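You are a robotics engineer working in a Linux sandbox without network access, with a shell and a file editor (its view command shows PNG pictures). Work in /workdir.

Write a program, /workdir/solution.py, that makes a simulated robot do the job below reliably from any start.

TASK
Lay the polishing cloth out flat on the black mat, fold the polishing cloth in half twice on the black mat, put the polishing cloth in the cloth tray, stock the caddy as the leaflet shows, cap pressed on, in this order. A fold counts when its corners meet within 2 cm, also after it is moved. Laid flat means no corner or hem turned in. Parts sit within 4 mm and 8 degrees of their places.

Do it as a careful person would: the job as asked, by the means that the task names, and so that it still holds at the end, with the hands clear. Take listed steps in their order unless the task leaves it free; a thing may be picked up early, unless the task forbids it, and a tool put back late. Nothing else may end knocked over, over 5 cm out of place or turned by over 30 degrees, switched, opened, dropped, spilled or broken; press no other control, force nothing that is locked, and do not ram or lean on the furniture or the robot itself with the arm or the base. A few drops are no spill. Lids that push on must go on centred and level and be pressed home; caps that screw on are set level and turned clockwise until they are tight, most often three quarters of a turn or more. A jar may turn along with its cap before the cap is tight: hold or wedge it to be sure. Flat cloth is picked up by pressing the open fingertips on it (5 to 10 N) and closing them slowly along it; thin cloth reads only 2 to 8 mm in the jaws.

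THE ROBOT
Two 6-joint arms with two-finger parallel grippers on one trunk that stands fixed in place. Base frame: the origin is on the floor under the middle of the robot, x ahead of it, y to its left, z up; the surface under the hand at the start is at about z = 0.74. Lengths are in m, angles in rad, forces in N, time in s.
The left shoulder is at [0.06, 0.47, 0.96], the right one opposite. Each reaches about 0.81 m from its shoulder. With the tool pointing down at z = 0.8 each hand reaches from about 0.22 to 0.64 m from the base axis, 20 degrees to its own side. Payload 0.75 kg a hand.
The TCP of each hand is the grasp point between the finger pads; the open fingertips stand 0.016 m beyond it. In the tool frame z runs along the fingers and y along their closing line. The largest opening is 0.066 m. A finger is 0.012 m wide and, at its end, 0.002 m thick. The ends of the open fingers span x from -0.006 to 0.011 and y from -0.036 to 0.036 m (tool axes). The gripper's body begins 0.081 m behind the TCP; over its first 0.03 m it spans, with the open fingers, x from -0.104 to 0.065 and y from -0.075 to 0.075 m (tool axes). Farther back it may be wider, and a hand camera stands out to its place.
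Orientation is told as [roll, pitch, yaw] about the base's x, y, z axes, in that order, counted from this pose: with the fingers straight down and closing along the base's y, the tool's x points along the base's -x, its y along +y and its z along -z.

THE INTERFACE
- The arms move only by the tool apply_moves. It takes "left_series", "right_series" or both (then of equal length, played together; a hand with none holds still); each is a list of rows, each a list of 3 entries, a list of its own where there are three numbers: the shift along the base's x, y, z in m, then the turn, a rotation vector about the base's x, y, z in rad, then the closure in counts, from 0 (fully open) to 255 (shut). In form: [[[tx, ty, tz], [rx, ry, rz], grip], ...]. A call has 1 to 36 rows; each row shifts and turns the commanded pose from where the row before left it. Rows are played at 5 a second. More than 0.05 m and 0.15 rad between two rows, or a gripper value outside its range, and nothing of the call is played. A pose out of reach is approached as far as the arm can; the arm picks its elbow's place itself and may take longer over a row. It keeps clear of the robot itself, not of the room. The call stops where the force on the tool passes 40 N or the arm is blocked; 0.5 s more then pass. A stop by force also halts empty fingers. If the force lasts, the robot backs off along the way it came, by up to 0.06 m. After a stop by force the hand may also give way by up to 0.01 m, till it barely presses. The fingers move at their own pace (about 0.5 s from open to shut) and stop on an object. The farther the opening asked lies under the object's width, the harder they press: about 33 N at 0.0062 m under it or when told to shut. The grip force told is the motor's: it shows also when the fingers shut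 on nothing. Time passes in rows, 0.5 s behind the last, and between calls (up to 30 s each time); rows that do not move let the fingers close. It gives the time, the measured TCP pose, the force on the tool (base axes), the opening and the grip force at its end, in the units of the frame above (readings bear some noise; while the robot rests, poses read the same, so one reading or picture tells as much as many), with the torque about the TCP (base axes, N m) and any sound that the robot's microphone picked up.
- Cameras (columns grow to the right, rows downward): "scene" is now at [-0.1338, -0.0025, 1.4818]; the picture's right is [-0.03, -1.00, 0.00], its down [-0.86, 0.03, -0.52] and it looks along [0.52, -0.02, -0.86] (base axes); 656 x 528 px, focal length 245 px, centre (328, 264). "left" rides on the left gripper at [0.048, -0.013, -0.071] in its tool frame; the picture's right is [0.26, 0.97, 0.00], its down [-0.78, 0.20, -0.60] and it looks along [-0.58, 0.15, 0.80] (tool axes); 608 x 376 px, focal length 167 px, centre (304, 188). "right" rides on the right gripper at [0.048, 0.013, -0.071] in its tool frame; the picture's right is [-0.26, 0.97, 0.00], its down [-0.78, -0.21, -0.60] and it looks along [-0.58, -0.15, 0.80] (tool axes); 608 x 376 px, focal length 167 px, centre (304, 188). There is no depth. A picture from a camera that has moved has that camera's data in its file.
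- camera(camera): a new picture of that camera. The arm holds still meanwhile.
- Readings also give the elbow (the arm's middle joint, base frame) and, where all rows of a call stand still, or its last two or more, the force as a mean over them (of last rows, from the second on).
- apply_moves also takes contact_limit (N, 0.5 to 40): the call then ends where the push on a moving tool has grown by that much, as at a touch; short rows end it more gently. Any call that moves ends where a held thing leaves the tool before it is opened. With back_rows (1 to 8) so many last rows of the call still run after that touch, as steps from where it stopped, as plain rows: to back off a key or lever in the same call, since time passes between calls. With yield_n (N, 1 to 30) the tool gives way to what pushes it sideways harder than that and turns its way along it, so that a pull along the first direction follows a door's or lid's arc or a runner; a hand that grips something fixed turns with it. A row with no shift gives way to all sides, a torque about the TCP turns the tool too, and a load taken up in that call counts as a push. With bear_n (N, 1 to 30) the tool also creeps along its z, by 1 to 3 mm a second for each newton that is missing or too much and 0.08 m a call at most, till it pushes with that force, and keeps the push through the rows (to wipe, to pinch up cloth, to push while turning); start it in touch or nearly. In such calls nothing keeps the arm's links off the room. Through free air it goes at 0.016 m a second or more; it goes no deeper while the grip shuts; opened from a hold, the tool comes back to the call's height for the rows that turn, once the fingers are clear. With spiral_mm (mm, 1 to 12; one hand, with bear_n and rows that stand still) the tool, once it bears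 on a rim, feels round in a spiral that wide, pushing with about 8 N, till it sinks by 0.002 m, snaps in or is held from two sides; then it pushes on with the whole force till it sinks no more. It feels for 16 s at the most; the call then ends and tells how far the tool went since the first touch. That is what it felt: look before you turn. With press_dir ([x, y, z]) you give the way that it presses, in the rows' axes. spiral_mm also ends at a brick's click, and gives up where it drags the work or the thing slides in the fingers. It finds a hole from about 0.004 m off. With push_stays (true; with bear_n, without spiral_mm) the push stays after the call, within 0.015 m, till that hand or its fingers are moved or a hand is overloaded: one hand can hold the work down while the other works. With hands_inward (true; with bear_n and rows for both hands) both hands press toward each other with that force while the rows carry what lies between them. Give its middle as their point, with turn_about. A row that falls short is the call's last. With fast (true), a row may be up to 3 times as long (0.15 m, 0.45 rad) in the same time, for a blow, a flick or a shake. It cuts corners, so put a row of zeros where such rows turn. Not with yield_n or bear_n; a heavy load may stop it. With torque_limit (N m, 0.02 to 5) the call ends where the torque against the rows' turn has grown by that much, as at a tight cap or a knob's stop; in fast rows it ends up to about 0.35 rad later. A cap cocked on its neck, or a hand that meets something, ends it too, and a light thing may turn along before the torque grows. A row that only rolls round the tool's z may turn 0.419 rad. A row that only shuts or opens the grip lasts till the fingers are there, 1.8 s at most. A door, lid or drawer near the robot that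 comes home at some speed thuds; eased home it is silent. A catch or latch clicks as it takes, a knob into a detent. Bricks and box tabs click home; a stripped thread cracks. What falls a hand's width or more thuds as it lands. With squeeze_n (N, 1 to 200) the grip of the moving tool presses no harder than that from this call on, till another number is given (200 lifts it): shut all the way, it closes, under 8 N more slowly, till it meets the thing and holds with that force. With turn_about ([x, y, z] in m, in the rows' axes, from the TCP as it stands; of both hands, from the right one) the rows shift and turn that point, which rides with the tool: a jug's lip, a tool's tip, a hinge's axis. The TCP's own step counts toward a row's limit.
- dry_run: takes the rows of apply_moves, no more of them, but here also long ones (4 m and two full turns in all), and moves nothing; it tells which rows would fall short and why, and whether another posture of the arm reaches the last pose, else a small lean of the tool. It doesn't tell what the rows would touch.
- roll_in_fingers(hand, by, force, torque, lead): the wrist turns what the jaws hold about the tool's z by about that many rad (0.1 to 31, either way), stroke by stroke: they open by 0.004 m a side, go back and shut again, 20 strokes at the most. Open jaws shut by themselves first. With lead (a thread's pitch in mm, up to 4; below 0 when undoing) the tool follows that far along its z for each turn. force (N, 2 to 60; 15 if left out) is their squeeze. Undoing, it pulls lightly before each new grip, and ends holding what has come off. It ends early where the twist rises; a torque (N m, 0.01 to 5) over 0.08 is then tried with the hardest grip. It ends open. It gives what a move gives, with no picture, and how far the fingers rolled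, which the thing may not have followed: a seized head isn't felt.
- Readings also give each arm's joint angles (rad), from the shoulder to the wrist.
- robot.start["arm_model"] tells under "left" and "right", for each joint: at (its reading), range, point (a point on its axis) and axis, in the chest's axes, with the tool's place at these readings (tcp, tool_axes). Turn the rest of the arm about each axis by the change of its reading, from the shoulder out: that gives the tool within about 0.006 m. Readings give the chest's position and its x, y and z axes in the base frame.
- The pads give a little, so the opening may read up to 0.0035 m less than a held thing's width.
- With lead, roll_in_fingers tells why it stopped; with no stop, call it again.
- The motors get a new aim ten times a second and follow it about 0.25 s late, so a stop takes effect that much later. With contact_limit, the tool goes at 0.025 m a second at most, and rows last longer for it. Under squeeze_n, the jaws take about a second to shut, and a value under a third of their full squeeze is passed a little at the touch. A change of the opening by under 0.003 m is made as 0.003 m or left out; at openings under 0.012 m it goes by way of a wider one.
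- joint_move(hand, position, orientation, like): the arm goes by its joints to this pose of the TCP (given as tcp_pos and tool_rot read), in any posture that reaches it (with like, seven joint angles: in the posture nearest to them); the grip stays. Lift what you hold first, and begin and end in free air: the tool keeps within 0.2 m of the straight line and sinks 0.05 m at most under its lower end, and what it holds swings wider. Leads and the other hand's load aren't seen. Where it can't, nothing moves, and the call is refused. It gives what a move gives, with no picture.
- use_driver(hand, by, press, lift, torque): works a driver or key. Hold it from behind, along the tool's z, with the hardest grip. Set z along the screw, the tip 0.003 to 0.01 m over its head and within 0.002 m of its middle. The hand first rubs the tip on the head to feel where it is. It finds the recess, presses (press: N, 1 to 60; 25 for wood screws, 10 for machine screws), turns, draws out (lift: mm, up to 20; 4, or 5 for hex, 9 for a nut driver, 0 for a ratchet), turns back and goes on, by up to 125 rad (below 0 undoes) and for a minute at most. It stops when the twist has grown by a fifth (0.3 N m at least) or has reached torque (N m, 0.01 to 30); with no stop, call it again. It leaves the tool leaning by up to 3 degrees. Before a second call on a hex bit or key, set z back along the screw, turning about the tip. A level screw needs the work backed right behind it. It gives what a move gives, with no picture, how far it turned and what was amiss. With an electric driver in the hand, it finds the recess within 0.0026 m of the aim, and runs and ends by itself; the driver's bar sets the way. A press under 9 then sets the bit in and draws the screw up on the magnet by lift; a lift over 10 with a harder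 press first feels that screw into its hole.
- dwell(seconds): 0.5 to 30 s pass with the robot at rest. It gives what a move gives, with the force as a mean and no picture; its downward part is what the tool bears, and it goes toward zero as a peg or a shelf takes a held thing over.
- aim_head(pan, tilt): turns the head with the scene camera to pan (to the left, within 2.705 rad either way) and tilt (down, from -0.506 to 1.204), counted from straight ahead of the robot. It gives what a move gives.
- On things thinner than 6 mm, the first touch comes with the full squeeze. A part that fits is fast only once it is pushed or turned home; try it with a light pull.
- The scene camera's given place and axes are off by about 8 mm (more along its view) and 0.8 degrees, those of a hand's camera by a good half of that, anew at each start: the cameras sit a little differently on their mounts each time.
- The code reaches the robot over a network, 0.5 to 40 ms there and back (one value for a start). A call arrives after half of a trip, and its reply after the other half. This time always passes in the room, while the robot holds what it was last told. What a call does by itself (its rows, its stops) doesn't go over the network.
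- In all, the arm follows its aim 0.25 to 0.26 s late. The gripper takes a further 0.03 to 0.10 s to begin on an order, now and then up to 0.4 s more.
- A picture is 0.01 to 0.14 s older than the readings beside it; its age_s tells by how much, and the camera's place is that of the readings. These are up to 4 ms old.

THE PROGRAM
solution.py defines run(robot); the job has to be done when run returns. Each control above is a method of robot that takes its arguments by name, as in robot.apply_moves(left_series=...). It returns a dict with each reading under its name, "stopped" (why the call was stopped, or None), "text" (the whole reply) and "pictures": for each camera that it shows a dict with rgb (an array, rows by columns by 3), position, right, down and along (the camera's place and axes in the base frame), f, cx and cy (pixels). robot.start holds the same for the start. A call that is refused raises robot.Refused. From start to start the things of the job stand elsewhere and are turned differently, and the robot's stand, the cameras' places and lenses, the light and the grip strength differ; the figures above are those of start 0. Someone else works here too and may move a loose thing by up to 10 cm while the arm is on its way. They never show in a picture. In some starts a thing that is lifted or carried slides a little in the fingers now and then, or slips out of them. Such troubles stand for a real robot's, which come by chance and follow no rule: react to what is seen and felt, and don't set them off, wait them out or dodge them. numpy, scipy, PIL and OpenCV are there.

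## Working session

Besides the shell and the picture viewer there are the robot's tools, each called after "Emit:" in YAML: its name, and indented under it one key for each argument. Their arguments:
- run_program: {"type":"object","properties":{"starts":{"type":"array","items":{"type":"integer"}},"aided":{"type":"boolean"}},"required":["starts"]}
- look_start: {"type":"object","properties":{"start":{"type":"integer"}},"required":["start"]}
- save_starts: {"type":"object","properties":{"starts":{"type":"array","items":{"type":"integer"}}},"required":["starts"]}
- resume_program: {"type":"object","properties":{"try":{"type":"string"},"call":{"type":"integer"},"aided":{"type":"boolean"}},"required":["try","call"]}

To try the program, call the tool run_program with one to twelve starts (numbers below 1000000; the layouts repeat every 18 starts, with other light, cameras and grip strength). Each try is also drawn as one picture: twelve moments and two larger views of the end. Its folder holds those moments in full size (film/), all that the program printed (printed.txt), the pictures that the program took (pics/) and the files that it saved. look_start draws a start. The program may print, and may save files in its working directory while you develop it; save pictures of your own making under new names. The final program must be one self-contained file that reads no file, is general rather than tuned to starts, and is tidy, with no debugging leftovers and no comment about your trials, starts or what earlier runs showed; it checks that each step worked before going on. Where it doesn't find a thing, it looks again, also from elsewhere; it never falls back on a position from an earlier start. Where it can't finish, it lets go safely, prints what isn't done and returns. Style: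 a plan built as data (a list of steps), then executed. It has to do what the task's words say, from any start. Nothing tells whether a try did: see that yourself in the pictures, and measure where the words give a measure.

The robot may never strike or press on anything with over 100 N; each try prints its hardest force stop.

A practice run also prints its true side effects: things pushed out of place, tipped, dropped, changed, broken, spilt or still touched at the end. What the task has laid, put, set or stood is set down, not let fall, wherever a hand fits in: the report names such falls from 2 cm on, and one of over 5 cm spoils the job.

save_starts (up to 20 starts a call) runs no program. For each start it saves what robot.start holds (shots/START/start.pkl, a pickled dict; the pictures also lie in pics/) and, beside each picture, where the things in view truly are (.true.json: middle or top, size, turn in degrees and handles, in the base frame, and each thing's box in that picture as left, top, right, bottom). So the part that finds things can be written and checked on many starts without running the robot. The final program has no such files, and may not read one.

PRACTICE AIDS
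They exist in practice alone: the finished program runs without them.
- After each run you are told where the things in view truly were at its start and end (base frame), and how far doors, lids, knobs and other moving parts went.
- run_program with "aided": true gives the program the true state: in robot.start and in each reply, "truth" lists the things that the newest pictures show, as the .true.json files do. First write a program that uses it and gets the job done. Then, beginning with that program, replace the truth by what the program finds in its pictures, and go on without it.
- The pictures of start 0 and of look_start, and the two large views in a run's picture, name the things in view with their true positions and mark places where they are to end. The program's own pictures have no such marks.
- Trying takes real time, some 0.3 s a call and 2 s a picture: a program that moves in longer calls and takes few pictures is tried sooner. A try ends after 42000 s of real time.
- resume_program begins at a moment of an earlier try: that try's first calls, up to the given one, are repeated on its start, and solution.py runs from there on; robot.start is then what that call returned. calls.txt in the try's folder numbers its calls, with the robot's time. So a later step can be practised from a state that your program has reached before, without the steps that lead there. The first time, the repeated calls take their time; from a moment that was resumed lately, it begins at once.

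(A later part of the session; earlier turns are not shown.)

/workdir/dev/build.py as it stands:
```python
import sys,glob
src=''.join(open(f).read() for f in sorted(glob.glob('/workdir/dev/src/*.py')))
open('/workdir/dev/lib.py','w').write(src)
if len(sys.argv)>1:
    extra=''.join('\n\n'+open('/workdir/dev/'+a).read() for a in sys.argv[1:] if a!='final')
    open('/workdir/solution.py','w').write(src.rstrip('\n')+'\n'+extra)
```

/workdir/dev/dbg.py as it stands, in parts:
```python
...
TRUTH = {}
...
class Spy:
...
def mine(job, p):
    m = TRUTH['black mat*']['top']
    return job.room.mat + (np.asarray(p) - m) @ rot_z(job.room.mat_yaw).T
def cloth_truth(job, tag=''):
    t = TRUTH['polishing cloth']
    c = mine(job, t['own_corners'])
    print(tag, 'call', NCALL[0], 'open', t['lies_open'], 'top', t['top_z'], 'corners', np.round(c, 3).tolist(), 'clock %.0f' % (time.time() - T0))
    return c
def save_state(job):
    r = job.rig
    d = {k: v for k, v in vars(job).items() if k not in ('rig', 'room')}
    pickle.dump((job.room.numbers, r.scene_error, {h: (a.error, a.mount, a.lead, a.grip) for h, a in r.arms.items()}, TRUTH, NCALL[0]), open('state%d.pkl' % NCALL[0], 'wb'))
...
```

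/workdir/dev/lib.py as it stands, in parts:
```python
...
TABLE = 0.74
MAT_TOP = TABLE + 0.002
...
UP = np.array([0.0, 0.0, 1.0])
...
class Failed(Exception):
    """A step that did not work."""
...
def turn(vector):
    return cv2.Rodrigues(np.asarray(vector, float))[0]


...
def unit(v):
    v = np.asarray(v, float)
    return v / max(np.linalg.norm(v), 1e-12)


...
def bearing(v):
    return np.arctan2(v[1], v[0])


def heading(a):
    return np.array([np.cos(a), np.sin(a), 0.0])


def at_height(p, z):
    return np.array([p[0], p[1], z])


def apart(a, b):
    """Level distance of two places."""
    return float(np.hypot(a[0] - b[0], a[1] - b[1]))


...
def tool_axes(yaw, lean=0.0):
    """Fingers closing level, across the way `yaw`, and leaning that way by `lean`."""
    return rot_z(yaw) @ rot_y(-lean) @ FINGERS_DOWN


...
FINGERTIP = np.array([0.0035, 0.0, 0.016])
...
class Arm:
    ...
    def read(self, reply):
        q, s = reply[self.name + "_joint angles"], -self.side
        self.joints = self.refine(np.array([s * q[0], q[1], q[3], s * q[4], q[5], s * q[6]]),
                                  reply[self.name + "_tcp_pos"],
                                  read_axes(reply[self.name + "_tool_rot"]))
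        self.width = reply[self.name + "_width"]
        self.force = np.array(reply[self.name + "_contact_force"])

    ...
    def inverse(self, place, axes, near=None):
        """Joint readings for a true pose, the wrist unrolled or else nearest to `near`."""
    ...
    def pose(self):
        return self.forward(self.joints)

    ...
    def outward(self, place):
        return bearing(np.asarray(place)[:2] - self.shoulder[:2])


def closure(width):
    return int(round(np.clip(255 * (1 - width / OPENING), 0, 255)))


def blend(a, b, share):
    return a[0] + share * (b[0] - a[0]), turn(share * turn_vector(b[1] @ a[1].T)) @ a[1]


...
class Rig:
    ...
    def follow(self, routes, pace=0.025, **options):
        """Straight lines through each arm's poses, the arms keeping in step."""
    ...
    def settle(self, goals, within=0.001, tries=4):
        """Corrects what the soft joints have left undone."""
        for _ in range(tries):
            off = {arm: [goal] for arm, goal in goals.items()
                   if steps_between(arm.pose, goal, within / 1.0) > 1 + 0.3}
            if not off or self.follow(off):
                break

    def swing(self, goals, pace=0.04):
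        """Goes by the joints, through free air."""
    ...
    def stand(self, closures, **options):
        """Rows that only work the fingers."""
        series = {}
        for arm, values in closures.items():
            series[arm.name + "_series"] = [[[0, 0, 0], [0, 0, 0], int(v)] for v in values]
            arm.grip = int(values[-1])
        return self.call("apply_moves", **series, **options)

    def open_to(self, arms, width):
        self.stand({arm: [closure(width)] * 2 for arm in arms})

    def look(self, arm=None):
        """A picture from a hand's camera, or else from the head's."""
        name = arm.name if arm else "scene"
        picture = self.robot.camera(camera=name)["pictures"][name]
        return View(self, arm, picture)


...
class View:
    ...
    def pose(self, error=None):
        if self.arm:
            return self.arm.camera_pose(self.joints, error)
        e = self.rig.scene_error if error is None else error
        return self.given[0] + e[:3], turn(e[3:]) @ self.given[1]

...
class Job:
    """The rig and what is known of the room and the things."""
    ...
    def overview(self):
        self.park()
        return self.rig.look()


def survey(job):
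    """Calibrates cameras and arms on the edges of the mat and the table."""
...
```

View /workdir/v/a.png

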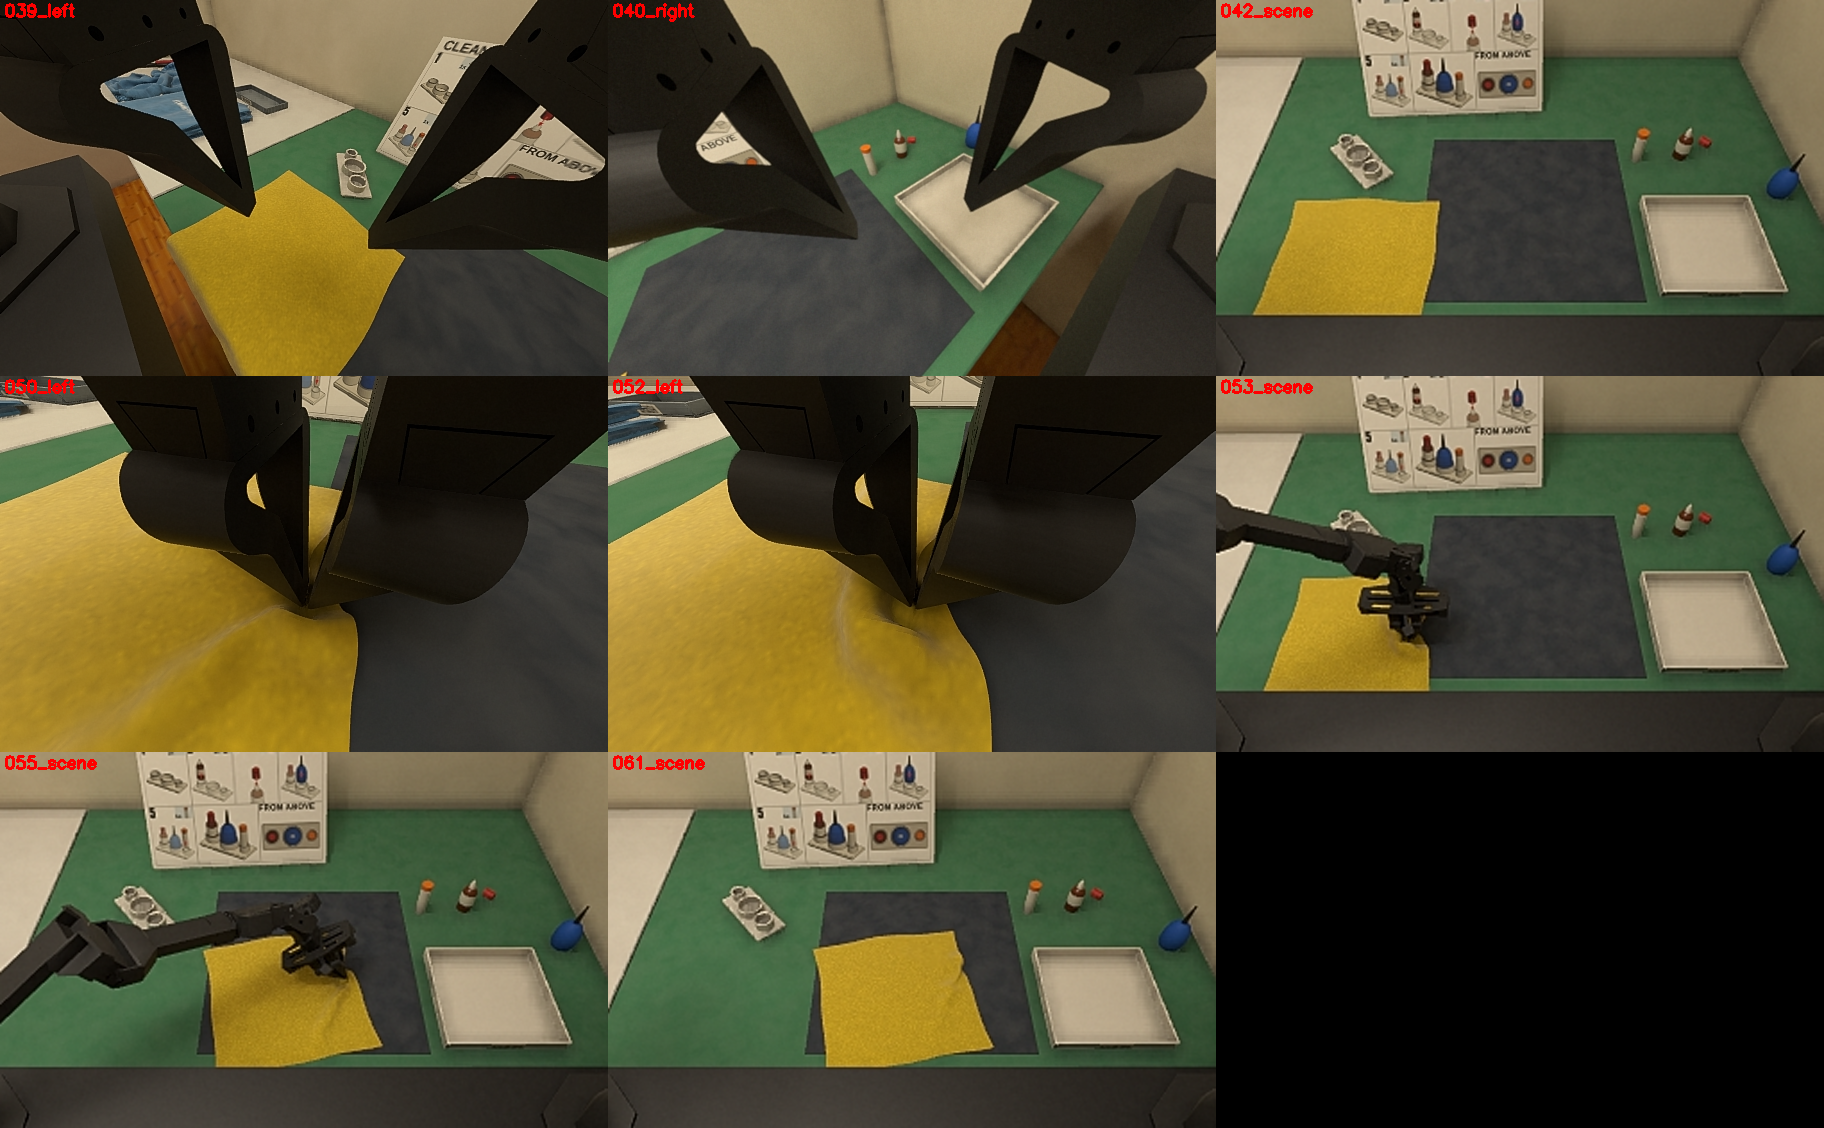

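```bash
cd /workdir
cat > dev/x4.py <<'EOF'
def variant():
    for i in range(100):
        try:
            os.close(os.open('/workdir/v/lock%d' % i, os.O_CREAT | os.O_EXCL)); return i
        except FileExistsError: pass
def tip_pose(tip, axes):
    return tip - axes @ FINGERTIP, axes
def tip(a): return a.place + a.pose[1] @ FINGERTIP
def reach(arm, p, axes):
    side = np.cross(heading(arm.outward(p)), UP)
    for lean in np.arange(0, 1.0, 0.04):
        g = tip_pose(p, turn(lean * side) @ axes)
        q = arm.inverse(*g)
        if q is not None and q[2] > 0.55: return g
    raise Failed('reach')
def level(arm, p, yaw, lean0=0.0):
    for lean in lean0 + np.array(sorted(np.arange(-.9, .91, 0.04), key=abs)):
        g = tip_pose(p, tool_axes(yaw, lean))
        q = arm.inverse(*g)
        if q is not None and q[2] > 0.55: return g[1]
    raise Failed('level')
def pinch(rig, grasps, opening=0.04, force=6):
    for arm in grasps: arm.grip = closure(opening)
    rig.swing({a: reach(a, p + 0.07 * UP, r) for a, (p, r) in grasps.items()})
    g = {a: tip_pose(p + 0.006 * UP, r) for a, (p, r) in grasps.items()}
    rig.follow({a: [x] for a, x in g.items()}, 0.015)
    rig.settle(g, 0.0015, 2)
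    c = closure(opening)
    r = rig.stand({a: [c] * 4 + list(np.linspace(c, 255, 7)[1:]) + [255] * 2 for a in grasps}, bear_n=force, press_dir=[0, 0, -1])
    print(' pinched', r['stopped'], [(a.width, a.force, ((tip(a) - grasps[a][0]) * 1e3).round(1)) for a in grasps], r['t'])
def drag(job, goal):
    rig = job.rig
    c = cloth_truth(job); mid = at_height(c.mean(0), MAT_TOP); d = goal - mid
    if np.linalg.norm(d) < 0.02: return
    u = unit(d); e1 = unit(at_height(c[2] - c[1], 0)); e2 = np.cross(UP, e1)
    p = mid + u * 0.125 / max(abs(u @ e1), abs(u @ e2))
    arm = min(rig.arms.values(), key=lambda a: max(apart(p, a.shoulder), apart(p + d, a.shoulder)))
    axes = level(arm, p, arm.outward(p + d / 2))
    pinch(rig, {arm: (p, axes)}, 0.03)
    p = at_height(tip(arm), MAT_TOP)
    rig.follow({arm: [reach(arm, p + .014 * UP, axes), reach(arm, p + d + .014 * UP, axes), reach(arm, p + d + .004 * UP, axes)]}, 0.02)
    rig.open_to([arm], 0.035)
    job.overview()
def arc(a, b, h, n=8):
    return [a + (b - a) * (1 - np.cos(t)) / 2 + UP * h * np.sin(t) for t in np.linspace(0, np.pi, n + 1)[1:]]
def gaps(job, tag):
    c = cloth_truth(job, tag)
    print('   gaps', [(i, j, ((c[i] - c[j]) * 1e3).round().tolist()) for i in range(4) for j in range(i) if np.linalg.norm(c[i] - c[j]) < 0.1])
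    return c
def run(robot):
    V = variant(); print('variant', V, os.getcwd())
    job = Job(Spy(robot)); rig = job.rig; L, R = rig.left, rig.right
    survey(job)
    job.overview()
    drag(job, np.array([0.38, -0.01, MAT_TOP]))
    drag(job, np.array([0.425, -0.02, MAT_TOP]))
    c = gaps(job, 'flat'); save_state(job)
    c = np.array([at_height(p, MAT_TOP) for p in c])
    nl, nr, fr, fl = c
    ex = unit(fl + fr - nl - nr); ey = np.cross(UP, ex); yaw = bearing(ex)
    if V % 4 == 0:   # far to near, closing along the edge
        src = {L: fl - .008 * ex - .022 * ey, R: fr - .008 * ex + .022 * ey}; dst = {L: nl + .008 * ex - .022 * ey, R: nr + .008 * ex + .022 * ey}
        a0 = {a: level(a, src[a], yaw) for a in src}; a1 = {a: level(a, dst[a], yaw, 0.6) for a in src}
    if V % 4 == 1:   # far to near, closing across the edge
        src = {L: fl - .006 * ex - .012 * ey, R: fr - .006 * ex + .012 * ey}; dst = {L: nl + .004 * ex - .012 * ey, R: nr + .004 * ex + .012 * ey}
        a0 = {a: level(a, src[a], yaw - a.side * np.pi / 2) for a in src}; a1 = {a: turn(-0.5 * ey) @ a0[a] for a in src}
    if V % 4 == 2:   # near to far
        dst = {L: fl - .008 * ex - .022 * ey, R: fr - .008 * ex + .022 * ey}; src = {L: nl + .008 * ex - .022 * ey, R: nr + .008 * ex + .022 * ey}
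        a0 = {a: level(a, src[a], yaw, -0.3) for a in src}; a1 = {a: level(a, dst[a], yaw, 0.7) for a in src}
    if V % 4 == 3:   # one hand
        src = {R: (fl + fr) / 2 - .008 * ex}; dst = {R: (nl + nr) / 2 + .008 * ex}
        a0 = {R: level(R, src[R], yaw + 0.3)}; a1 = {R: level(R, dst[R], yaw + 0.3, 0.6)}
    pinch(rig, {a: (src[a], a0[a]) for a in src}, 0.03)
    for a in src: rig.look(a)
    gaps(job, 'pinched')
    routes = {a: [reach(a, p, blend((p, a0[a]), (p, a1[a]), (k + 1) / 8)[1]) for k, p in enumerate(arc(tip(a), dst[a] + .014 * UP, 0.11))] for a in src}
    rig.follow({a: r[:4] for a, r in routes.items()}, 0.015); rig.look()
    rig.follow({a: r[4:] for a, r in routes.items()}, 0.015)
    rig.settle({a: r[-1] for a, r in routes.items()}, 0.002, 2)
    rig.look(); rig.look(R); gaps(job, 'held'); print([a.width for a in src])
    rig.open_to(list(src), 0.025)
    job.overview(); gaps(job, 'fold1'); save_state(job)
EOF
rm -f v/lock*; python3 dev/build.py dbg.py x4.py
```

```text
(no output)
```

Emit:
run_program:
  starts: [6,24,42,60]
  aided: true

```text
start 6: the program crashed; ended at 81 s after 53 calls; force stops 0; side effects: lens cloth is still touched; picture: runs/006_start6/film.png
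truly, at the start (base frame, m): polishing cloth middle [0.333, 0.284, 0.739], its own corners [[0.195, 0.444, 0.712], [0.194, 0.141, 0.707], [0.476, 0.131, 0.744], [0.481, 0.433, 0.741]], 100% lying open; black mat top [0.455, -0.05, 0.742], turned -90.0 degrees; cloth tray top [0.365, -0.395, 0.744], turned -90.0 degrees; cleaning caddy middle [0.591, 0.314, 0.756], turned 40.0 degrees; dropper bottle middle [0.611, -0.399, 0.78], turned -141.0 degrees; dust blower middle [0.501, -0.579, 0.797], turned -57.0 degrees; swab tube middle [0.602, -0.299, 0.78], turned -66.0 degrees; dropper cap middle [0.647, -0.464, 0.75], turned -48.0 degrees; cloth tray middle [0.365, -0.395, 0.752], turned -90.0 degrees
truly, at the end (base frame, m): polishing cloth middle [0.427, -0.021, 0.743], its own corners [[0.265, 0.129, 0.743], [0.279, -0.172, 0.743], [0.578, -0.163, 0.745], [0.568, 0.131, 0.743]], 100% lying open; black mat top [0.455, -0.05, 0.742], turned -90.0 degrees; cloth tray top [0.365, -0.395, 0.744], turned -90.0 degrees; cleaning caddy middle [0.591, 0.314, 0.756], turned 40.0 degrees; dropper bottle middle [0.611, -0.399, 0.78], turned -141.0 degrees; dust blower middle [0.501, -0.579, 0.797], turned -57.0 degrees; leaflet middle [0.849, 0.119, 0.873], turned -87.0 degrees; cloth tray middle [0.365, -0.395, 0.752], turned -90.0 degrees
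variant 1 /workdir/runs/006_start6
 call 37 open 1.0 top 0.744 corners [[0.193, 0.447, 0.712], [0.193, 0.144, 0.707], [0.475, 0.134, 0.744], [0.479, 0.436, 0.741]] clock 32
 pinched None [(0.002, array([-1.1,  0.5,  7.6]), array([ 2.4, -5.5,  2.2]))] 55.0
 call 47 open 1.0 top 0.75 corners [[0.23, 0.141, 0.742], [0.231, -0.162, 0.742], [0.526, -0.171, 0.744], [0.534, 0.13, 0.743]] clock 86
 pinched None [(0.0, array([2.4, 1.4, 7.9]), array([6. , 3.7, 4.4]))] 78.2
Traceback (most recent call last):
  File "solution.py", line 658, in run
    drag(job, np.array([0.425, -0.02, MAT_TOP]))
    ~~~~^^^^^^^^^^^^^^^^^^^^^^^^^^^^^^^^^^^^^^^^
  File "solution.py", line 645, in drag
    job.overview()
    ~~~~~~~~~~~~^^
  File "solution.py", line 523, in overview
    self.park()
    ~~~~~~~~~^^
  File "solution.py", line 518, in park
    self.rig.follow(low, 0.035)
    ~~~~~~~~~~~~~~~^^^^^^^^^^^^
  File "solution.py", line 252, in follow
    raise Failed(f"a place is out of the {arm.name} arm's reach")
<run_path>.Failed: a place is out of the right arm's reach

start 24: the program ran to its end; ended at 107 s after 72 calls; force stops 0; side effects: none; picture: runs/006_start24/film.png
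truly, at the start (base frame, m): polishing cloth middle [0.333, 0.284, 0.739], its own corners [[0.195, 0.444, 0.712], [0.194, 0.141, 0.707], [0.476, 0.131, 0.744], [0.481, 0.433, 0.741]], 100% lying open; black mat top [0.455, -0.05, 0.742], turned -90.0 degrees; cloth tray top [0.365, -0.395, 0.744], turned -90.0 degrees; cleaning caddy middle [0.591, 0.314, 0.756], turned 40.0 degrees; dust blower middle [0.501, -0.579, 0.797], turned -57.0 degrees; swab tube middle [0.602, -0.299, 0.78], turned -66.0 degrees; dropper cap middle [0.647, -0.464, 0.75], turned -48.0 degrees; cloth tray middle [0.365, -0.395, 0.752], turned -90.0 degrees
truly, at the end (base frame, m): polishing cloth middle [0.419, -0.016, 0.743], its own corners [[0.264, 0.142, 0.743], [0.266, -0.161, 0.743], [0.563, -0.163, 0.746], [0.561, 0.133, 0.743]], 100% lying open; black mat top [0.455, -0.05, 0.742], turned -90.0 degrees; cloth tray top [0.365, -0.395, 0.744], turned -90.0 degrees; cleaning caddy middle [0.591, 0.314, 0.756], turned 40.0 degrees; dropper bottle middle [0.611, -0.399, 0.78], turned -141.0 degrees; dust blower middle [0.501, -0.579, 0.797], turned -57.0 degrees; swab tube middle [0.602, -0.299, 0.78], turned -66.0 degrees; dropper cap middle [0.647, -0.464, 0.75], turned -48.0 degrees; cloth tray middle [0.365, -0.395, 0.752], turned -90.0 degrees
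variant 0 /workdir/runs/006_start24
 call 37 open 1.0 top 0.744 corners [[0.196, 0.441, 0.712], [0.195, 0.138, 0.707], [0.477, 0.128, 0.744], [0.482, 0.43, 0.741]] clock 31
 pinched None [(0.0, array([ 0.1, -0.7,  6.9]), array([ 1. , -3. ,  1.8]))] 49.7
 call 45 open 0.98 top 0.744 corners [[0.198, 0.434, 0.709], [0.199, 0.131, 0.714], [0.48, 0.127, 0.744], [0.48, 0.429, 0.741]] clock 55
 pinched None [(0.0, array([-1.6, -3.8,  6.9]), array([2.6, 5.6, 7.3]))] 72.2
flat call 54 open 1.0 top 0.749 corners [[0.257, 0.139, 0.743], [0.263, -0.163, 0.743], [0.559, -0.167, 0.745], [0.561, 0.135, 0.743]] clock 87
   gaps []
 pinched None [(0.0, array([ 5.1, -4.3,  7.4]), array([ 7.2, -5.1,  2.2])), (0.0, array([-0.2, -1.9,  6.1]), array([3.8, 2.6, 3.4]))] 92.4
pinched call 61 open 1.0 top 0.752 corners [[0.266, 0.139, 0.743], [0.267, -0.164, 0.743], [0.563, -0.154, 0.743], [0.567, 0.119, 0.743]] clock 102
   gaps []
held call 68 open 1.0 top 0.747 corners [[0.265, 0.139, 0.743], [0.267, -0.164, 0.743], [0.564, -0.166, 0.746], [0.562, 0.13, 0.743]] clock 110
   gaps []
[0.0, 0.0]
fold1 call 72 open 1.0 top 0.747 corners [[0.265, 0.139, 0.743], [0.267, -0.164, 0.743], [0.564, -0.166, 0.746], [0.562, 0.13, 0.743]] clock 115
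   gaps []

start 42: the program crashed; ended at 73 s after 51 calls; force stops 0; side effects: lens cloth is still touched; picture: runs/006_start42/film.png
truly, at the start (base frame, m): polishing cloth middle [0.333, 0.284, 0.739], its own corners [[0.195, 0.444, 0.712], [0.194, 0.141, 0.707], [0.476, 0.131, 0.744], [0.481, 0.433, 0.741]], 100% lying open; black mat top [0.455, -0.05, 0.742], turned -90.0 degrees; cloth tray top [0.365, -0.395, 0.744], turned -90.0 degrees; cleaning caddy middle [0.591, 0.314, 0.756], turned 40.0 degrees; dropper bottle middle [0.611, -0.399, 0.78], turned -141.0 degrees; dust blower middle [0.501, -0.579, 0.797], turned -57.0 degrees; swab tube middle [0.602, -0.299, 0.78], turned -66.0 degrees; dropper cap middle [0.647, -0.464, 0.75], turned -48.0 degrees; cloth tray middle [0.365, -0.395, 0.752], turned -90.0 degrees
truly, at the end (base frame, m): polishing cloth middle [0.422, -0.014, 0.743], its own corners [[0.268, 0.146, 0.743], [0.265, -0.156, 0.743], [0.566, -0.166, 0.744], [0.572, 0.13, 0.743]], 100% lying open; black mat top [0.455, -0.05, 0.742], turned -90.0 degrees; cloth tray top [0.365, -0.395, 0.744], turned -90.0 degrees; cleaning caddy middle [0.591, 0.314, 0.756], turned 40.0 degrees; dropper bottle middle [0.611, -0.399, 0.78], turned -141.0 degrees; dust blower middle [0.501, -0.579, 0.797], turned -57.0 degrees; swab tube middle [0.602, -0.299, 0.78], turned -66.0 degrees; dropper cap middle [0.647, -0.464, 0.75], turned -48.0 degrees; leaflet middle [0.849, 0.119, 0.873], turned -87.0 degrees; cloth tray middle [0.365, -0.395, 0.752], turned -90.0 degrees
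variant 2 /workdir/runs/006_start42
 call 37 open 1.0 top 0.744 corners [[0.198, 0.444, 0.712], [0.195, 0.141, 0.707], [0.477, 0.13, 0.744], [0.484, 0.432, 0.741]] clock 30
 pinched None [(0.0018, array([-0.5,  0.2,  9.7]), array([ 2.3, -5.2,  1.1]))] 48.1
 call 45 open 1.0 top 0.762 corners [[0.239, 0.148, 0.743], [0.229, -0.155, 0.741], [0.511, -0.184, 0.744], [0.541, 0.115, 0.743]] clock 62
 pinched None [(0.0, array([-1.1, -0.8,  6.4]), array([4.5, 4.8, 4.8]))] 70.1
Traceback (most recent call last):
  File "solution.py", line 658, in run
    drag(job, np.array([0.425, -0.02, MAT_TOP]))
    ~~~~^^^^^^^^^^^^^^^^^^^^^^^^^^^^^^^^^^^^^^^^
  File "solution.py", line 645, in drag
    job.overview()
    ~~~~~~~~~~~~^^
  File "solution.py", line 523, in overview
    self.park()
    ~~~~~~~~~^^
  File "solution.py", line 518, in park
    self.rig.follow(low, 0.035)
    ~~~~~~~~~~~~~~~^^^^^^^^^^^^
  File "solution.py", line 252, in follow
    raise Failed(f"a place is out of the {arm.name} arm's reach")
<run_path>.Failed: a place is out of the right arm's reach

start 60: the program crashed; ended at 71 s after 52 calls; force stops 0; side effects: none; picture: runs/006_start60/film.png
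truly, at the start (base frame, m): polishing cloth middle [0.333, 0.284, 0.739], its own corners [[0.195, 0.444, 0.712], [0.194, 0.141, 0.707], [0.476, 0.131, 0.744], [0.481, 0.433, 0.741]], 100% lying open; black mat top [0.455, -0.05, 0.742], turned -90.0 degrees; cloth tray top [0.365, -0.395, 0.744], turned -90.0 degrees; cleaning caddy middle [0.591, 0.314, 0.756], turned 40.0 degrees; dropper bottle middle [0.611, -0.399, 0.78], turned -141.0 degrees; dust blower middle [0.501, -0.579, 0.797], turned -57.0 degrees; swab tube middle [0.602, -0.299, 0.78], turned -66.0 degrees; dropper cap middle [0.647, -0.464, 0.75], turned -48.0 degrees; cloth tray middle [0.365, -0.395, 0.752], turned -90.0 degrees
truly, at the end (base frame, m): polishing cloth middle [0.374, -0.026, 0.743], its own corners [[0.199, 0.108, 0.74], [0.245, -0.192, 0.743], [0.543, -0.141, 0.744], [0.502, 0.136, 0.743]], 100% lying open; black mat top [0.455, -0.05, 0.742], turned -90.0 degrees; cloth tray top [0.365, -0.395, 0.744], turned -90.0 degrees; cleaning caddy middle [0.591, 0.314, 0.756], turned 40.0 degrees; dropper bottle middle [0.611, -0.399, 0.78], turned -141.0 degrees; dust blower middle [0.501, -0.579, 0.797], turned -57.0 degrees; swab tube middle [0.602, -0.299, 0.78], turned -66.0 degrees; dropper cap middle [0.647, -0.464, 0.75], turned -48.0 degrees; leaflet middle [0.849, 0.119, 0.873], turned -87.0 degrees; cloth tray middle [0.365, -0.395, 0.752], turned -90.0 degrees
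variant 3 /workdir/runs/006_start60
 call 37 open 1.0 top 0.744 corners [[0.193, 0.448, 0.712], [0.192, 0.145, 0.707], [0.474, 0.135, 0.744], [0.479, 0.437, 0.741]] clock 30
 pinched None [(0.0017, array([ 1.3, -1.7,  5.6]), array([-2.6, -3.2,  2. ]))] 47.6
 call 46 open 1.0 top 0.751 corners [[0.191, 0.112, 0.733], [0.234, -0.187, 0.742], [0.527, -0.155, 0.744], [0.491, 0.145, 0.743]] clock 61
 pinched None [(0.0, array([-3.1, -3. ,  7.8]), array([4. , 4. , 4.6]))] 67.9
Traceback (most recent call last):
  File "solution.py", line 658, in run
    drag(job, np.array([0.425, -0.02, MAT_TOP]))
    ~~~~^^^^^^^^^^^^^^^^^^^^^^^^^^^^^^^^^^^^^^^^
  File "solution.py", line 645, in drag
    job.overview()
    ~~~~~~~~~~~~^^
  File "solution.py", line 523, in overview
    self.park()
    ~~~~~~~~~^^
  File "solution.py", line 518, in park
    self.rig.follow(low, 0.035)
    ~~~~~~~~~~~~~~~^^^^^^^^^^^^
  File "solution.py", line 252, in follow
    raise Failed(f"a place is out of the {arm.name} arm's reach")
<run_path>.Failed: a place is out of the right arm's reach
```

```bash
cd /workdir; python3 - <<'EOF'
s=open('dev/x4.py').read()
head=s[:s.index('def pinch')]
open('dev/xh.py','w').write(head)
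EOF
cat > dev/x5.py <<'EOF'
def run(robot):
    V = variant()
    job = Job(Spy(robot)); rig = job.rig; L, R = rig.left, rig.right
    survey(job); job.overview()
    rng = np.random.default_rng(V)
    combos = list(itertools.product((0.03, 0.045, 0.066), (5, 10), (5, 14), (0.0, 0.45)))
    combos = [combos[i] for i in np.random.default_rng(V // 3).permutation(24)][(V % 3) * 8:(V % 3) * 8 + 8]
    for (opening, force, rows, lean), (u, v) in zip(combos, ((.2, .2), (.8, .8), (.2, .8), (.8, .2), (.5, .5), (.2, .5), (.8, .5), (.5, .2))):
        c = mine(job, TRUTH['polishing cloth']['own_corners'])
        p = at_height(c[0] * (1 - u) * (1 - v) + c[1] * u * (1 - v) + c[2] * u * v + c[3] * (1 - u) * v, TABLE)
        yaw = L.outward(p) + rng.uniform(-.5, .5)
        axes = tool_axes(yaw, lean)
        L.grip = closure(opening)
        rig.swing({L: tip_pose(p + 0.07 * UP, axes)})
        g = tip_pose(p + 0.008 * UP, axes)
        rig.follow({L: [g]}, 0.015); rig.settle({L: g}, 0.0015, 2)
        k = closure(opening)
        rig.stand({L: [k] * 4 + list(np.linspace(k, 255, rows + 1)[1:]) + [255] * 2}, bear_n=force, press_dir=[0, 0, -1])
        w, f, d = L.width, L.force[2], (tip(L) - p) * 1e3
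        rig.look(L)
        rig.follow({L: [tip_pose(tip(L) + 0.05 * UP, axes)]}, 0.015); rig.look(L)
        print('open %.3f F %d rows %d lean %.2f yaw %.2f: w %.4f f %.1f' % (opening, force, rows, lean, yaw, w, f), d.round(), 'lift w %.4f' % L.width, 'top', TRUTH['polishing cloth']['top_z'])
        rig.follow({L: [tip_pose(at_height(tip(L), TABLE + 0.003), axes)]}, 0.015)
        rig.stand({L: list(np.linspace(255, k, 5)[1:])}, bear_n=2, press_dir=[0, 0, -1])
        rig.follow({L: [tip_pose(tip(L) + 0.07 * UP, axes)]}, 0.025)
EOF
rm -f v/lock*; python3 dev/build.py dbg.py xh.py x5.py
```

```text
(no output)
```

Emit:
run_program:
  starts: [5,23,41,59,77,95]
  aided: true

```text
start 5: the program ran to its end; ended at 174 s after 118 calls; force stops 0; side effects: none; picture: runs/007_start5/film.png
truly, at the start (base frame, m): polishing cloth middle [0.409, 0.319, 0.741], its own corners [[0.254, 0.477, 0.741], [0.251, 0.175, 0.741], [0.555, 0.167, 0.742], [0.558, 0.467, 0.741]], 100% lying open; black mat top [0.455, -0.05, 0.742], turned -90.0 degrees; cloth tray top [0.38, -0.397, 0.744], turned -94.0 degrees; cleaning caddy middle [0.594, 0.324, 0.756], turned 98.0 degrees; dropper bottle middle [0.705, -0.269, 0.78], turned 14.0 degrees; dust blower middle [0.714, -0.375, 0.797], turned 174.0 degrees; swab tube middle [0.567, -0.531, 0.78], turned 108.0 degrees; dropper cap middle [0.612, -0.306, 0.75], turned 33.0 degrees; cloth tray middle [0.38, -0.397, 0.752], turned -94.0 degrees
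truly, at the end (base frame, m): polishing cloth middle [0.381, 0.338, 0.745], its own corners [[0.243, 0.497, 0.741], [0.246, 0.247, 0.755], [0.529, 0.187, 0.742], [0.477, 0.482, 0.741]], 79% lying open; black mat top [0.455, -0.05, 0.742], turned -90.0 degrees; cloth tray top [0.38, -0.397, 0.744], turned -94.0 degrees; cleaning caddy middle [0.594, 0.324, 0.756], turned 98.0 degrees; dropper bottle middle [0.705, -0.269, 0.78], turned 14.0 degrees; dust blower middle [0.714, -0.375, 0.797], turned 174.0 degrees; swab tube middle [0.567, -0.531, 0.78], turned 108.0 degrees; dropper cap middle [0.612, -0.306, 0.75], turned 33.0 degrees; cloth tray middle [0.38, -0.397, 0.752], turned -94.0 degrees
open 0.045 F 5 rows 5 lean 0.00 yaw 0.10: w 0.0020 f 6.9 [0. 0. 2.] lift w 0.0020 top 0.802
open 0.030 F 5 rows 5 lean 0.00 yaw -0.18: w 0.0000 f 6.3 [ 5. -5.  2.] lift w 0.0000 top 0.757
open 0.045 F 5 rows 5 lean 0.45 yaw -0.11: w 0.0022 f 7.3 [6. 0. 5.] lift w 0.0021 top 0.799
open 0.045 F 10 rows 14 lean 0.00 yaw -0.89: w 0.0020 f 11.3 [ 0. -1.  2.] lift w 0.0020 top 0.802
open 0.066 F 5 rows 14 lean 0.00 yaw -0.80: w 0.0020 f 6.7 [3. 1. 2.] lift w 0.0020 top 0.804
open 0.045 F 10 rows 5 lean 0.45 yaw -0.25: w 0.0025 f 14.7 [12. -4.  5.] lift w 0.0025 top 0.795
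open 0.030 F 10 rows 14 lean 0.00 yaw -0.63: w 0.0014 f 11.0 [ 6. -4.  2.] lift w 0.0013 top 0.787
open 0.066 F 5 rows 14 lean 0.45 yaw -0.85: w 0.0020 f 5.7 [ 6. -3.  5.] lift w 0.0020 top 0.81

start 23: the program crashed; ended at 198 s after 114 calls; force stops 0; side effects: lens cloth is still touched; picture: runs/007_start23/film.png
truly, at the start (base frame, m): polishing cloth middle [0.409, 0.319, 0.741], its own corners [[0.254, 0.477, 0.741], [0.251, 0.175, 0.741], [0.555, 0.167, 0.742], [0.558, 0.467, 0.741]], 100% lying open; black mat top [0.455, -0.05, 0.742], turned -90.0 degrees; cloth tray top [0.38, -0.397, 0.744], turned -94.0 degrees; cleaning caddy middle [0.594, 0.324, 0.756], turned 98.0 degrees; dropper bottle middle [0.705, -0.269, 0.78], turned 14.0 degrees; dust blower middle [0.714, -0.375, 0.797], turned 174.0 degrees; swab tube middle [0.567, -0.531, 0.78], turned 108.0 degrees; dropper cap middle [0.612, -0.306, 0.75], turned 33.0 degrees; cloth tray middle [0.38, -0.397, 0.752], turned -94.0 degrees
truly, at the end (base frame, m): polishing cloth middle [0.388, 0.315, 0.754], its own corners [[0.207, 0.409, 0.741], [0.265, 0.221, 0.741], [0.549, 0.183, 0.742], [0.49, 0.471, 0.741]], 78% lying open; black mat top [0.455, -0.05, 0.742], turned -90.0 degrees; cloth tray top [0.38, -0.397, 0.744], turned -94.0 degrees; cleaning caddy middle [0.594, 0.324, 0.756], turned 98.0 degrees; dropper bottle middle [0.705, -0.269, 0.78], turned 14.0 degrees; dust blower middle [0.714, -0.375, 0.797], turned 174.0 degrees; swab tube middle [0.567, -0.531, 0.78], turned 108.0 degrees; dropper cap middle [0.612, -0.306, 0.75], turned 33.0 degrees; cloth tray middle [0.38, -0.397, 0.752], turned -94.0 degrees
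open 0.066 F 10 rows 14 lean 0.45 yaw -0.18: w 0.0027 f 17.8 [ 9. -1.  5.] lift w 0.0027 top 0.816
open 0.030 F 5 rows 14 lean 0.45 yaw -0.03: w 0.0020 f 7.5 [ 8. -4.  5.] lift w 0.0020 top 0.793
open 0.066 F 10 rows 5 lean 0.00 yaw -0.48: w 0.0023 f 11.1 [10. -4.  3.] lift w 0.0023 top 0.793
open 0.045 F 5 rows 5 lean 0.00 yaw -0.23: w 0.0020 f 5.6 [ 1. -1.  2.] lift w 0.0020 top 0.801
open 0.030 F 5 rows 5 lean 0.00 yaw -0.60: w 0.0020 f 4.0 [-0.  1.  2.] lift w 0.0020 top 0.795
open 0.066 F 5 rows 5 lean 0.00 yaw -0.28: w 0.0031 f 8.4 [-1.  2.  2.] lift w 0.0031 top 0.806
open 0.045 F 10 rows 5 lean 0.00 yaw -0.22: w 0.0020 f 8.6 [ 6. -4.  2.] lift w 0.0020 top 0.793
open 0.066 F 5 rows 14 lean 0.45 yaw -0.59: w 0.0020 f 4.2 [ 4. -4.  5.] lift w 0.0020 top 0.81
Traceback (most recent call last):
  File "solution.py", line 648, in run
    rig.follow({L: [tip_pose(at_height(tip(L), TABLE + 0.003), axes)]}, 0.015)
    ~~~~~~~~~~^^^^^^^^^^^^^^^^^^^^^^^^^^^^^^^^^^^^^^^^^^^^^^^^^^^^^^^^^^^^^^^^
  File "solution.py", line 252, in follow
    raise Failed(f"a place is out of the {arm.name} arm's reach")
<run_path>.Failed: a place is out of the left arm's reach

start 41: the program ran to its end; ended at 195 s after 114 calls; force stops 0; side effects: none; picture: runs/007_start41/film.png
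truly, at the start (base frame, m): polishing cloth middle [0.409, 0.319, 0.741], its own corners [[0.254, 0.477, 0.741], [0.251, 0.175, 0.741], [0.555, 0.167, 0.742], [0.558, 0.467, 0.741]], 100% lying open; black mat top [0.455, -0.05, 0.742], turned -90.0 degrees; cloth tray top [0.38, -0.397, 0.744], turned -94.0 degrees; cleaning caddy middle [0.594, 0.324, 0.756], turned 98.0 degrees; dropper bottle middle [0.705, -0.269, 0.78], turned 14.0 degrees; dust blower middle [0.714, -0.375, 0.797], turned 174.0 degrees; swab tube middle [0.567, -0.531, 0.78], turned 108.0 degrees; dropper cap middle [0.612, -0.306, 0.75], turned 33.0 degrees; cloth tray middle [0.38, -0.397, 0.752], turned -94.0 degrees
truly, at the end (base frame, m): polishing cloth middle [0.367, 0.342, 0.745], its own corners [[0.2, 0.456, 0.741], [0.264, 0.215, 0.741], [0.509, 0.194, 0.742], [0.473, 0.492, 0.741]], 81% lying open; black mat top [0.455, -0.05, 0.742], turned -90.0 degrees; cloth tray top [0.38, -0.397, 0.744], turned -94.0 degrees; cleaning caddy middle [0.594, 0.324, 0.756], turned 98.0 degrees; dropper bottle middle [0.705, -0.269, 0.78], turned 14.0 degrees; dust blower middle [0.714, -0.375, 0.797], turned 174.0 degrees; swab tube middle [0.567, -0.531, 0.78], turned 108.0 degrees; dropper cap middle [0.612, -0.306, 0.75], turned 33.0 degrees; cloth tray middle [0.38, -0.397, 0.752], turned -94.0 degrees
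open 0.066 F 5 rows 14 lean 0.00 yaw -0.07: w 0.0027 f 5.7 [-1.  0.  2.] lift w 0.0027 top 0.805
open 0.030 F 10 rows 5 lean 0.00 yaw -0.72: w 0.0016 f 11.9 [ 2. -2.  1.] lift w 0.0016 top 0.789
open 0.066 F 10 rows 5 lean 0.45 yaw -0.59: w 0.0029 f 12.7 [11. -4.  4.] lift w 0.0029 top 0.791
open 0.045 F 5 rows 14 lean 0.00 yaw -1.17: w 0.0021 f 5.2 [-3.  1.  2.] lift w 0.0021 top 0.804
open 0.045 F 5 rows 14 lean 0.45 yaw -0.08: w 0.0021 f 7.4 [3. 1. 4.] lift w 0.0021 top 0.801
open 0.030 F 5 rows 14 lean 0.00 yaw 0.26: w 0.0013 f 6.9 [0. 2. 1.] lift w 0.0013 top 0.799
open 0.066 F 10 rows 14 lean 0.00 yaw -0.44: w 0.0032 f 10.6 [ 1. -3.  2.] lift w 0.0030 top 0.801
open 0.030 F 10 rows 14 lean 0.00 yaw -0.24: w 0.0018 f 12.5 [ 7. -3.  2.] lift w 0.0018 top 0.796

start 59: the program crashed; ended at 54 s after 45 calls; force stops 0; side effects: lens cloth is still touched; picture: runs/007_start59/film.png
truly, at the start (base frame, m): polishing cloth middle [0.409, 0.319, 0.741], its own corners [[0.254, 0.477, 0.741], [0.251, 0.175, 0.741], [0.555, 0.167, 0.742], [0.558, 0.467, 0.741]], 100% lying open; black mat top [0.455, -0.05, 0.742], turned -90.0 degrees; cloth tray top [0.38, -0.397, 0.744], turned -94.0 degrees; cleaning caddy middle [0.594, 0.324, 0.756], turned 98.0 degrees; dropper bottle middle [0.705, -0.269, 0.78], turned 14.0 degrees; dust blower middle [0.714, -0.375, 0.797], turned 174.0 degrees; swab tube middle [0.567, -0.531, 0.78], turned 108.0 degrees; dropper cap middle [0.612, -0.306, 0.75], turned 33.0 degrees; cloth tray middle [0.38, -0.397, 0.752], turned -94.0 degrees
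truly, at the end (base frame, m): polishing cloth middle [0.4, 0.33, 0.749], its own corners [[0.241, 0.454, 0.788], [0.238, 0.213, 0.741], [0.54, 0.174, 0.742], [0.532, 0.474, 0.741]], 91% lying open; black mat top [0.455, -0.05, 0.742], turned -90.0 degrees; cloth tray top [0.38, -0.397, 0.744], turned -94.0 degrees; cleaning caddy middle [0.594, 0.324, 0.756], turned 98.0 degrees; dropper bottle middle [0.705, -0.269, 0.78], turned 14.0 degrees; dust blower middle [0.714, -0.375, 0.797], turned 174.0 degrees; swab tube middle [0.567, -0.531, 0.78], turned 108.0 degrees; dropper cap middle [0.612, -0.306, 0.75], turned 33.0 degrees; cloth tray middle [0.38, -0.397, 0.752], turned -94.0 degrees; folded cleanroom t-shirt middle [0.435, 0.847, 0.749], turned -91.0 degrees
open 0.045 F 10 rows 5 lean 0.45 yaw -0.45: w 0.0020 f 11.6 [ 2. -2.  6.] lift w 0.0020 top 0.815
Traceback (most recent call last):
  File "solution.py", line 648, in run
    rig.follow({L: [tip_pose(at_height(tip(L), TABLE + 0.003), axes)]}, 0.015)
    ~~~~~~~~~~^^^^^^^^^^^^^^^^^^^^^^^^^^^^^^^^^^^^^^^^^^^^^^^^^^^^^^^^^^^^^^^^
  File "solution.py", line 252, in follow
    raise Failed(f"a place is out of the {arm.name} arm's reach")
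<run_path>.Failed: a place is out of the left arm's reach

start 77: the program ran to its end; ended at 174 s after 113 calls; force stops 0; side effects: none; picture: runs/007_start77/film.png
truly, at the start (base frame, m): polishing cloth middle [0.409, 0.319, 0.741], its own corners [[0.254, 0.477, 0.741], [0.251, 0.175, 0.741], [0.555, 0.167, 0.742], [0.558, 0.467, 0.741]], 100% lying open; black mat top [0.455, -0.05, 0.742], turned -90.0 degrees; cloth tray top [0.38, -0.397, 0.744], turned -94.0 degrees; cleaning caddy middle [0.594, 0.324, 0.756], turned 98.0 degrees; dropper bottle middle [0.705, -0.269, 0.78], turned 14.0 degrees; dust blower middle [0.714, -0.375, 0.797], turned 174.0 degrees; swab tube middle [0.567, -0.531, 0.78], turned 108.0 degrees; dropper cap middle [0.612, -0.306, 0.75], turned 33.0 degrees; cloth tray middle [0.38, -0.397, 0.752], turned -94.0 degrees
truly, at the end (base frame, m): polishing cloth middle [0.374, 0.317, 0.744], its own corners [[0.227, 0.469, 0.741], [0.234, 0.234, 0.741], [0.491, 0.155, 0.744], [0.52, 0.453, 0.741]], 87% lying open; black mat top [0.455, -0.05, 0.742], turned -90.0 degrees; cloth tray top [0.38, -0.397, 0.744], turned -94.0 degrees; cleaning caddy middle [0.594, 0.324, 0.756], turned 98.0 degrees; dropper bottle middle [0.705, -0.269, 0.78], turned 14.0 degrees; dust blower middle [0.714, -0.375, 0.797], turned 174.0 degrees; swab tube middle [0.567, -0.531, 0.78], turned 108.0 degrees; dropper cap middle [0.612, -0.306, 0.75], turned 33.0 degrees; cloth tray middle [0.38, -0.397, 0.752], turned -94.0 degrees
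open 0.066 F 10 rows 5 lean 0.00 yaw 0.24: w 0.0046 f 12.4 [ 1. -0.  2.] lift w 0.0021 top 0.813
open 0.045 F 5 rows 14 lean 0.45 yaw -0.48: w 0.0021 f 6.2 [ 1. -3.  4.] lift w 0.0021 top 0.799
open 0.030 F 5 rows 14 lean 0.00 yaw 0.32: w 0.0018 f 6.2 [4. 1. 2.] lift w 0.0000 top 0.757
open 0.045 F 10 rows 5 lean 0.00 yaw -1.15: w 0.0019 f 11.9 [-0. -1.  2.] lift w 0.0019 top 0.798
open 0.045 F 5 rows 14 lean 0.00 yaw -0.30: w 0.0019 f 5.0 [0. 2. 2.] lift w 0.0019 top 0.804
open 0.030 F 5 rows 14 lean 0.45 yaw -0.31: w 0.0019 f 5.9 [ 2. -2.  5.] lift w 0.0019 top 0.793
open 0.030 F 10 rows 5 lean 0.00 yaw -0.30: w 0.0018 f 9.7 [ 2. -2.  2.] lift w 0.0018 top 0.796
open 0.030 F 10 rows 5 lean 0.45 yaw -0.81: w 0.0019 f 18.4 [ 5. -2.  4.] lift w 0.0019 top 0.794

start 95: the program ran to its end; ended at 182 s after 121 calls; force stops 0; side effects: none; picture: runs/007_start95/film.png
truly, at the start (base frame, m): polishing cloth middle [0.409, 0.319, 0.741], its own corners [[0.254, 0.477, 0.741], [0.251, 0.175, 0.741], [0.555, 0.167, 0.742], [0.558, 0.467, 0.741]], 100% lying open; black mat top [0.455, -0.05, 0.742], turned -90.0 degrees; cloth tray top [0.38, -0.397, 0.744], turned -94.0 degrees; cleaning caddy middle [0.594, 0.324, 0.756], turned 98.0 degrees; dropper bottle middle [0.705, -0.269, 0.78], turned 14.0 degrees; dust blower middle [0.714, -0.375, 0.797], turned 174.0 degrees; swab tube middle [0.567, -0.531, 0.78], turned 108.0 degrees; dropper cap middle [0.612, -0.306, 0.75], turned 33.0 degrees; cloth tray middle [0.38, -0.397, 0.752], turned -94.0 degrees
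truly, at the end (base frame, m): polishing cloth middle [0.382, 0.311, 0.744], its own corners [[0.219, 0.446, 0.741], [0.258, 0.205, 0.741], [0.517, 0.161, 0.745], [0.513, 0.452, 0.741]], 82% lying open; black mat top [0.455, -0.05, 0.742], turned -90.0 degrees; cloth tray top [0.38, -0.397, 0.744], turned -94.0 degrees; cleaning caddy middle [0.594, 0.324, 0.756], turned 98.0 degrees; dropper bottle middle [0.705, -0.269, 0.78], turned 14.0 degrees; dust blower middle [0.714, -0.375, 0.797], turned 174.0 degrees; swab tube middle [0.567, -0.531, 0.78], turned 108.0 degrees; dropper cap middle [0.612, -0.306, 0.75], turned 33.0 degrees; cloth tray middle [0.38, -0.397, 0.752], turned -94.0 degrees
open 0.030 F 5 rows 5 lean 0.45 yaw -0.62: w 0.0016 f 8.0 [ 7. -1.  5.] lift w 0.0016 top 0.796
open 0.066 F 10 rows 5 lean 0.45 yaw -0.76: w 0.0022 f 11.2 [ 8. -5.  5.] lift w 0.0019 top 0.788
open 0.030 F 10 rows 14 lean 0.45 yaw 0.14: w 0.0016 f 12.3 [12.  0.  4.] lift w 0.0000 top 0.765
open 0.066 F 5 rows 5 lean 0.45 yaw -0.67: w 0.0026 f 6.5 [ 0. -1.  5.] lift w 0.0026 top 0.784
open 0.066 F 5 rows 5 lean 0.00 yaw -0.87: w 0.0000 f 0.8 [-27. -94.  58.] lift w 0.0000 top 0.762
open 0.066 F 10 rows 14 lean 0.45 yaw -0.29: w 0.0045 f 10.3 [10.  0.  5.] lift w 0.0032 top 0.786
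open 0.066 F 10 rows 14 lean 0.00 yaw -0.62: w 0.0022 f 11.4 [ 4. -8.  2.] lift w 0.0022 top 0.8
open 0.045 F 10 rows 14 lean 0.45 yaw -0.85: w 0.0022 f 11.0 [ 8. -7.  5.] lift w 0.0022 top 0.802
```

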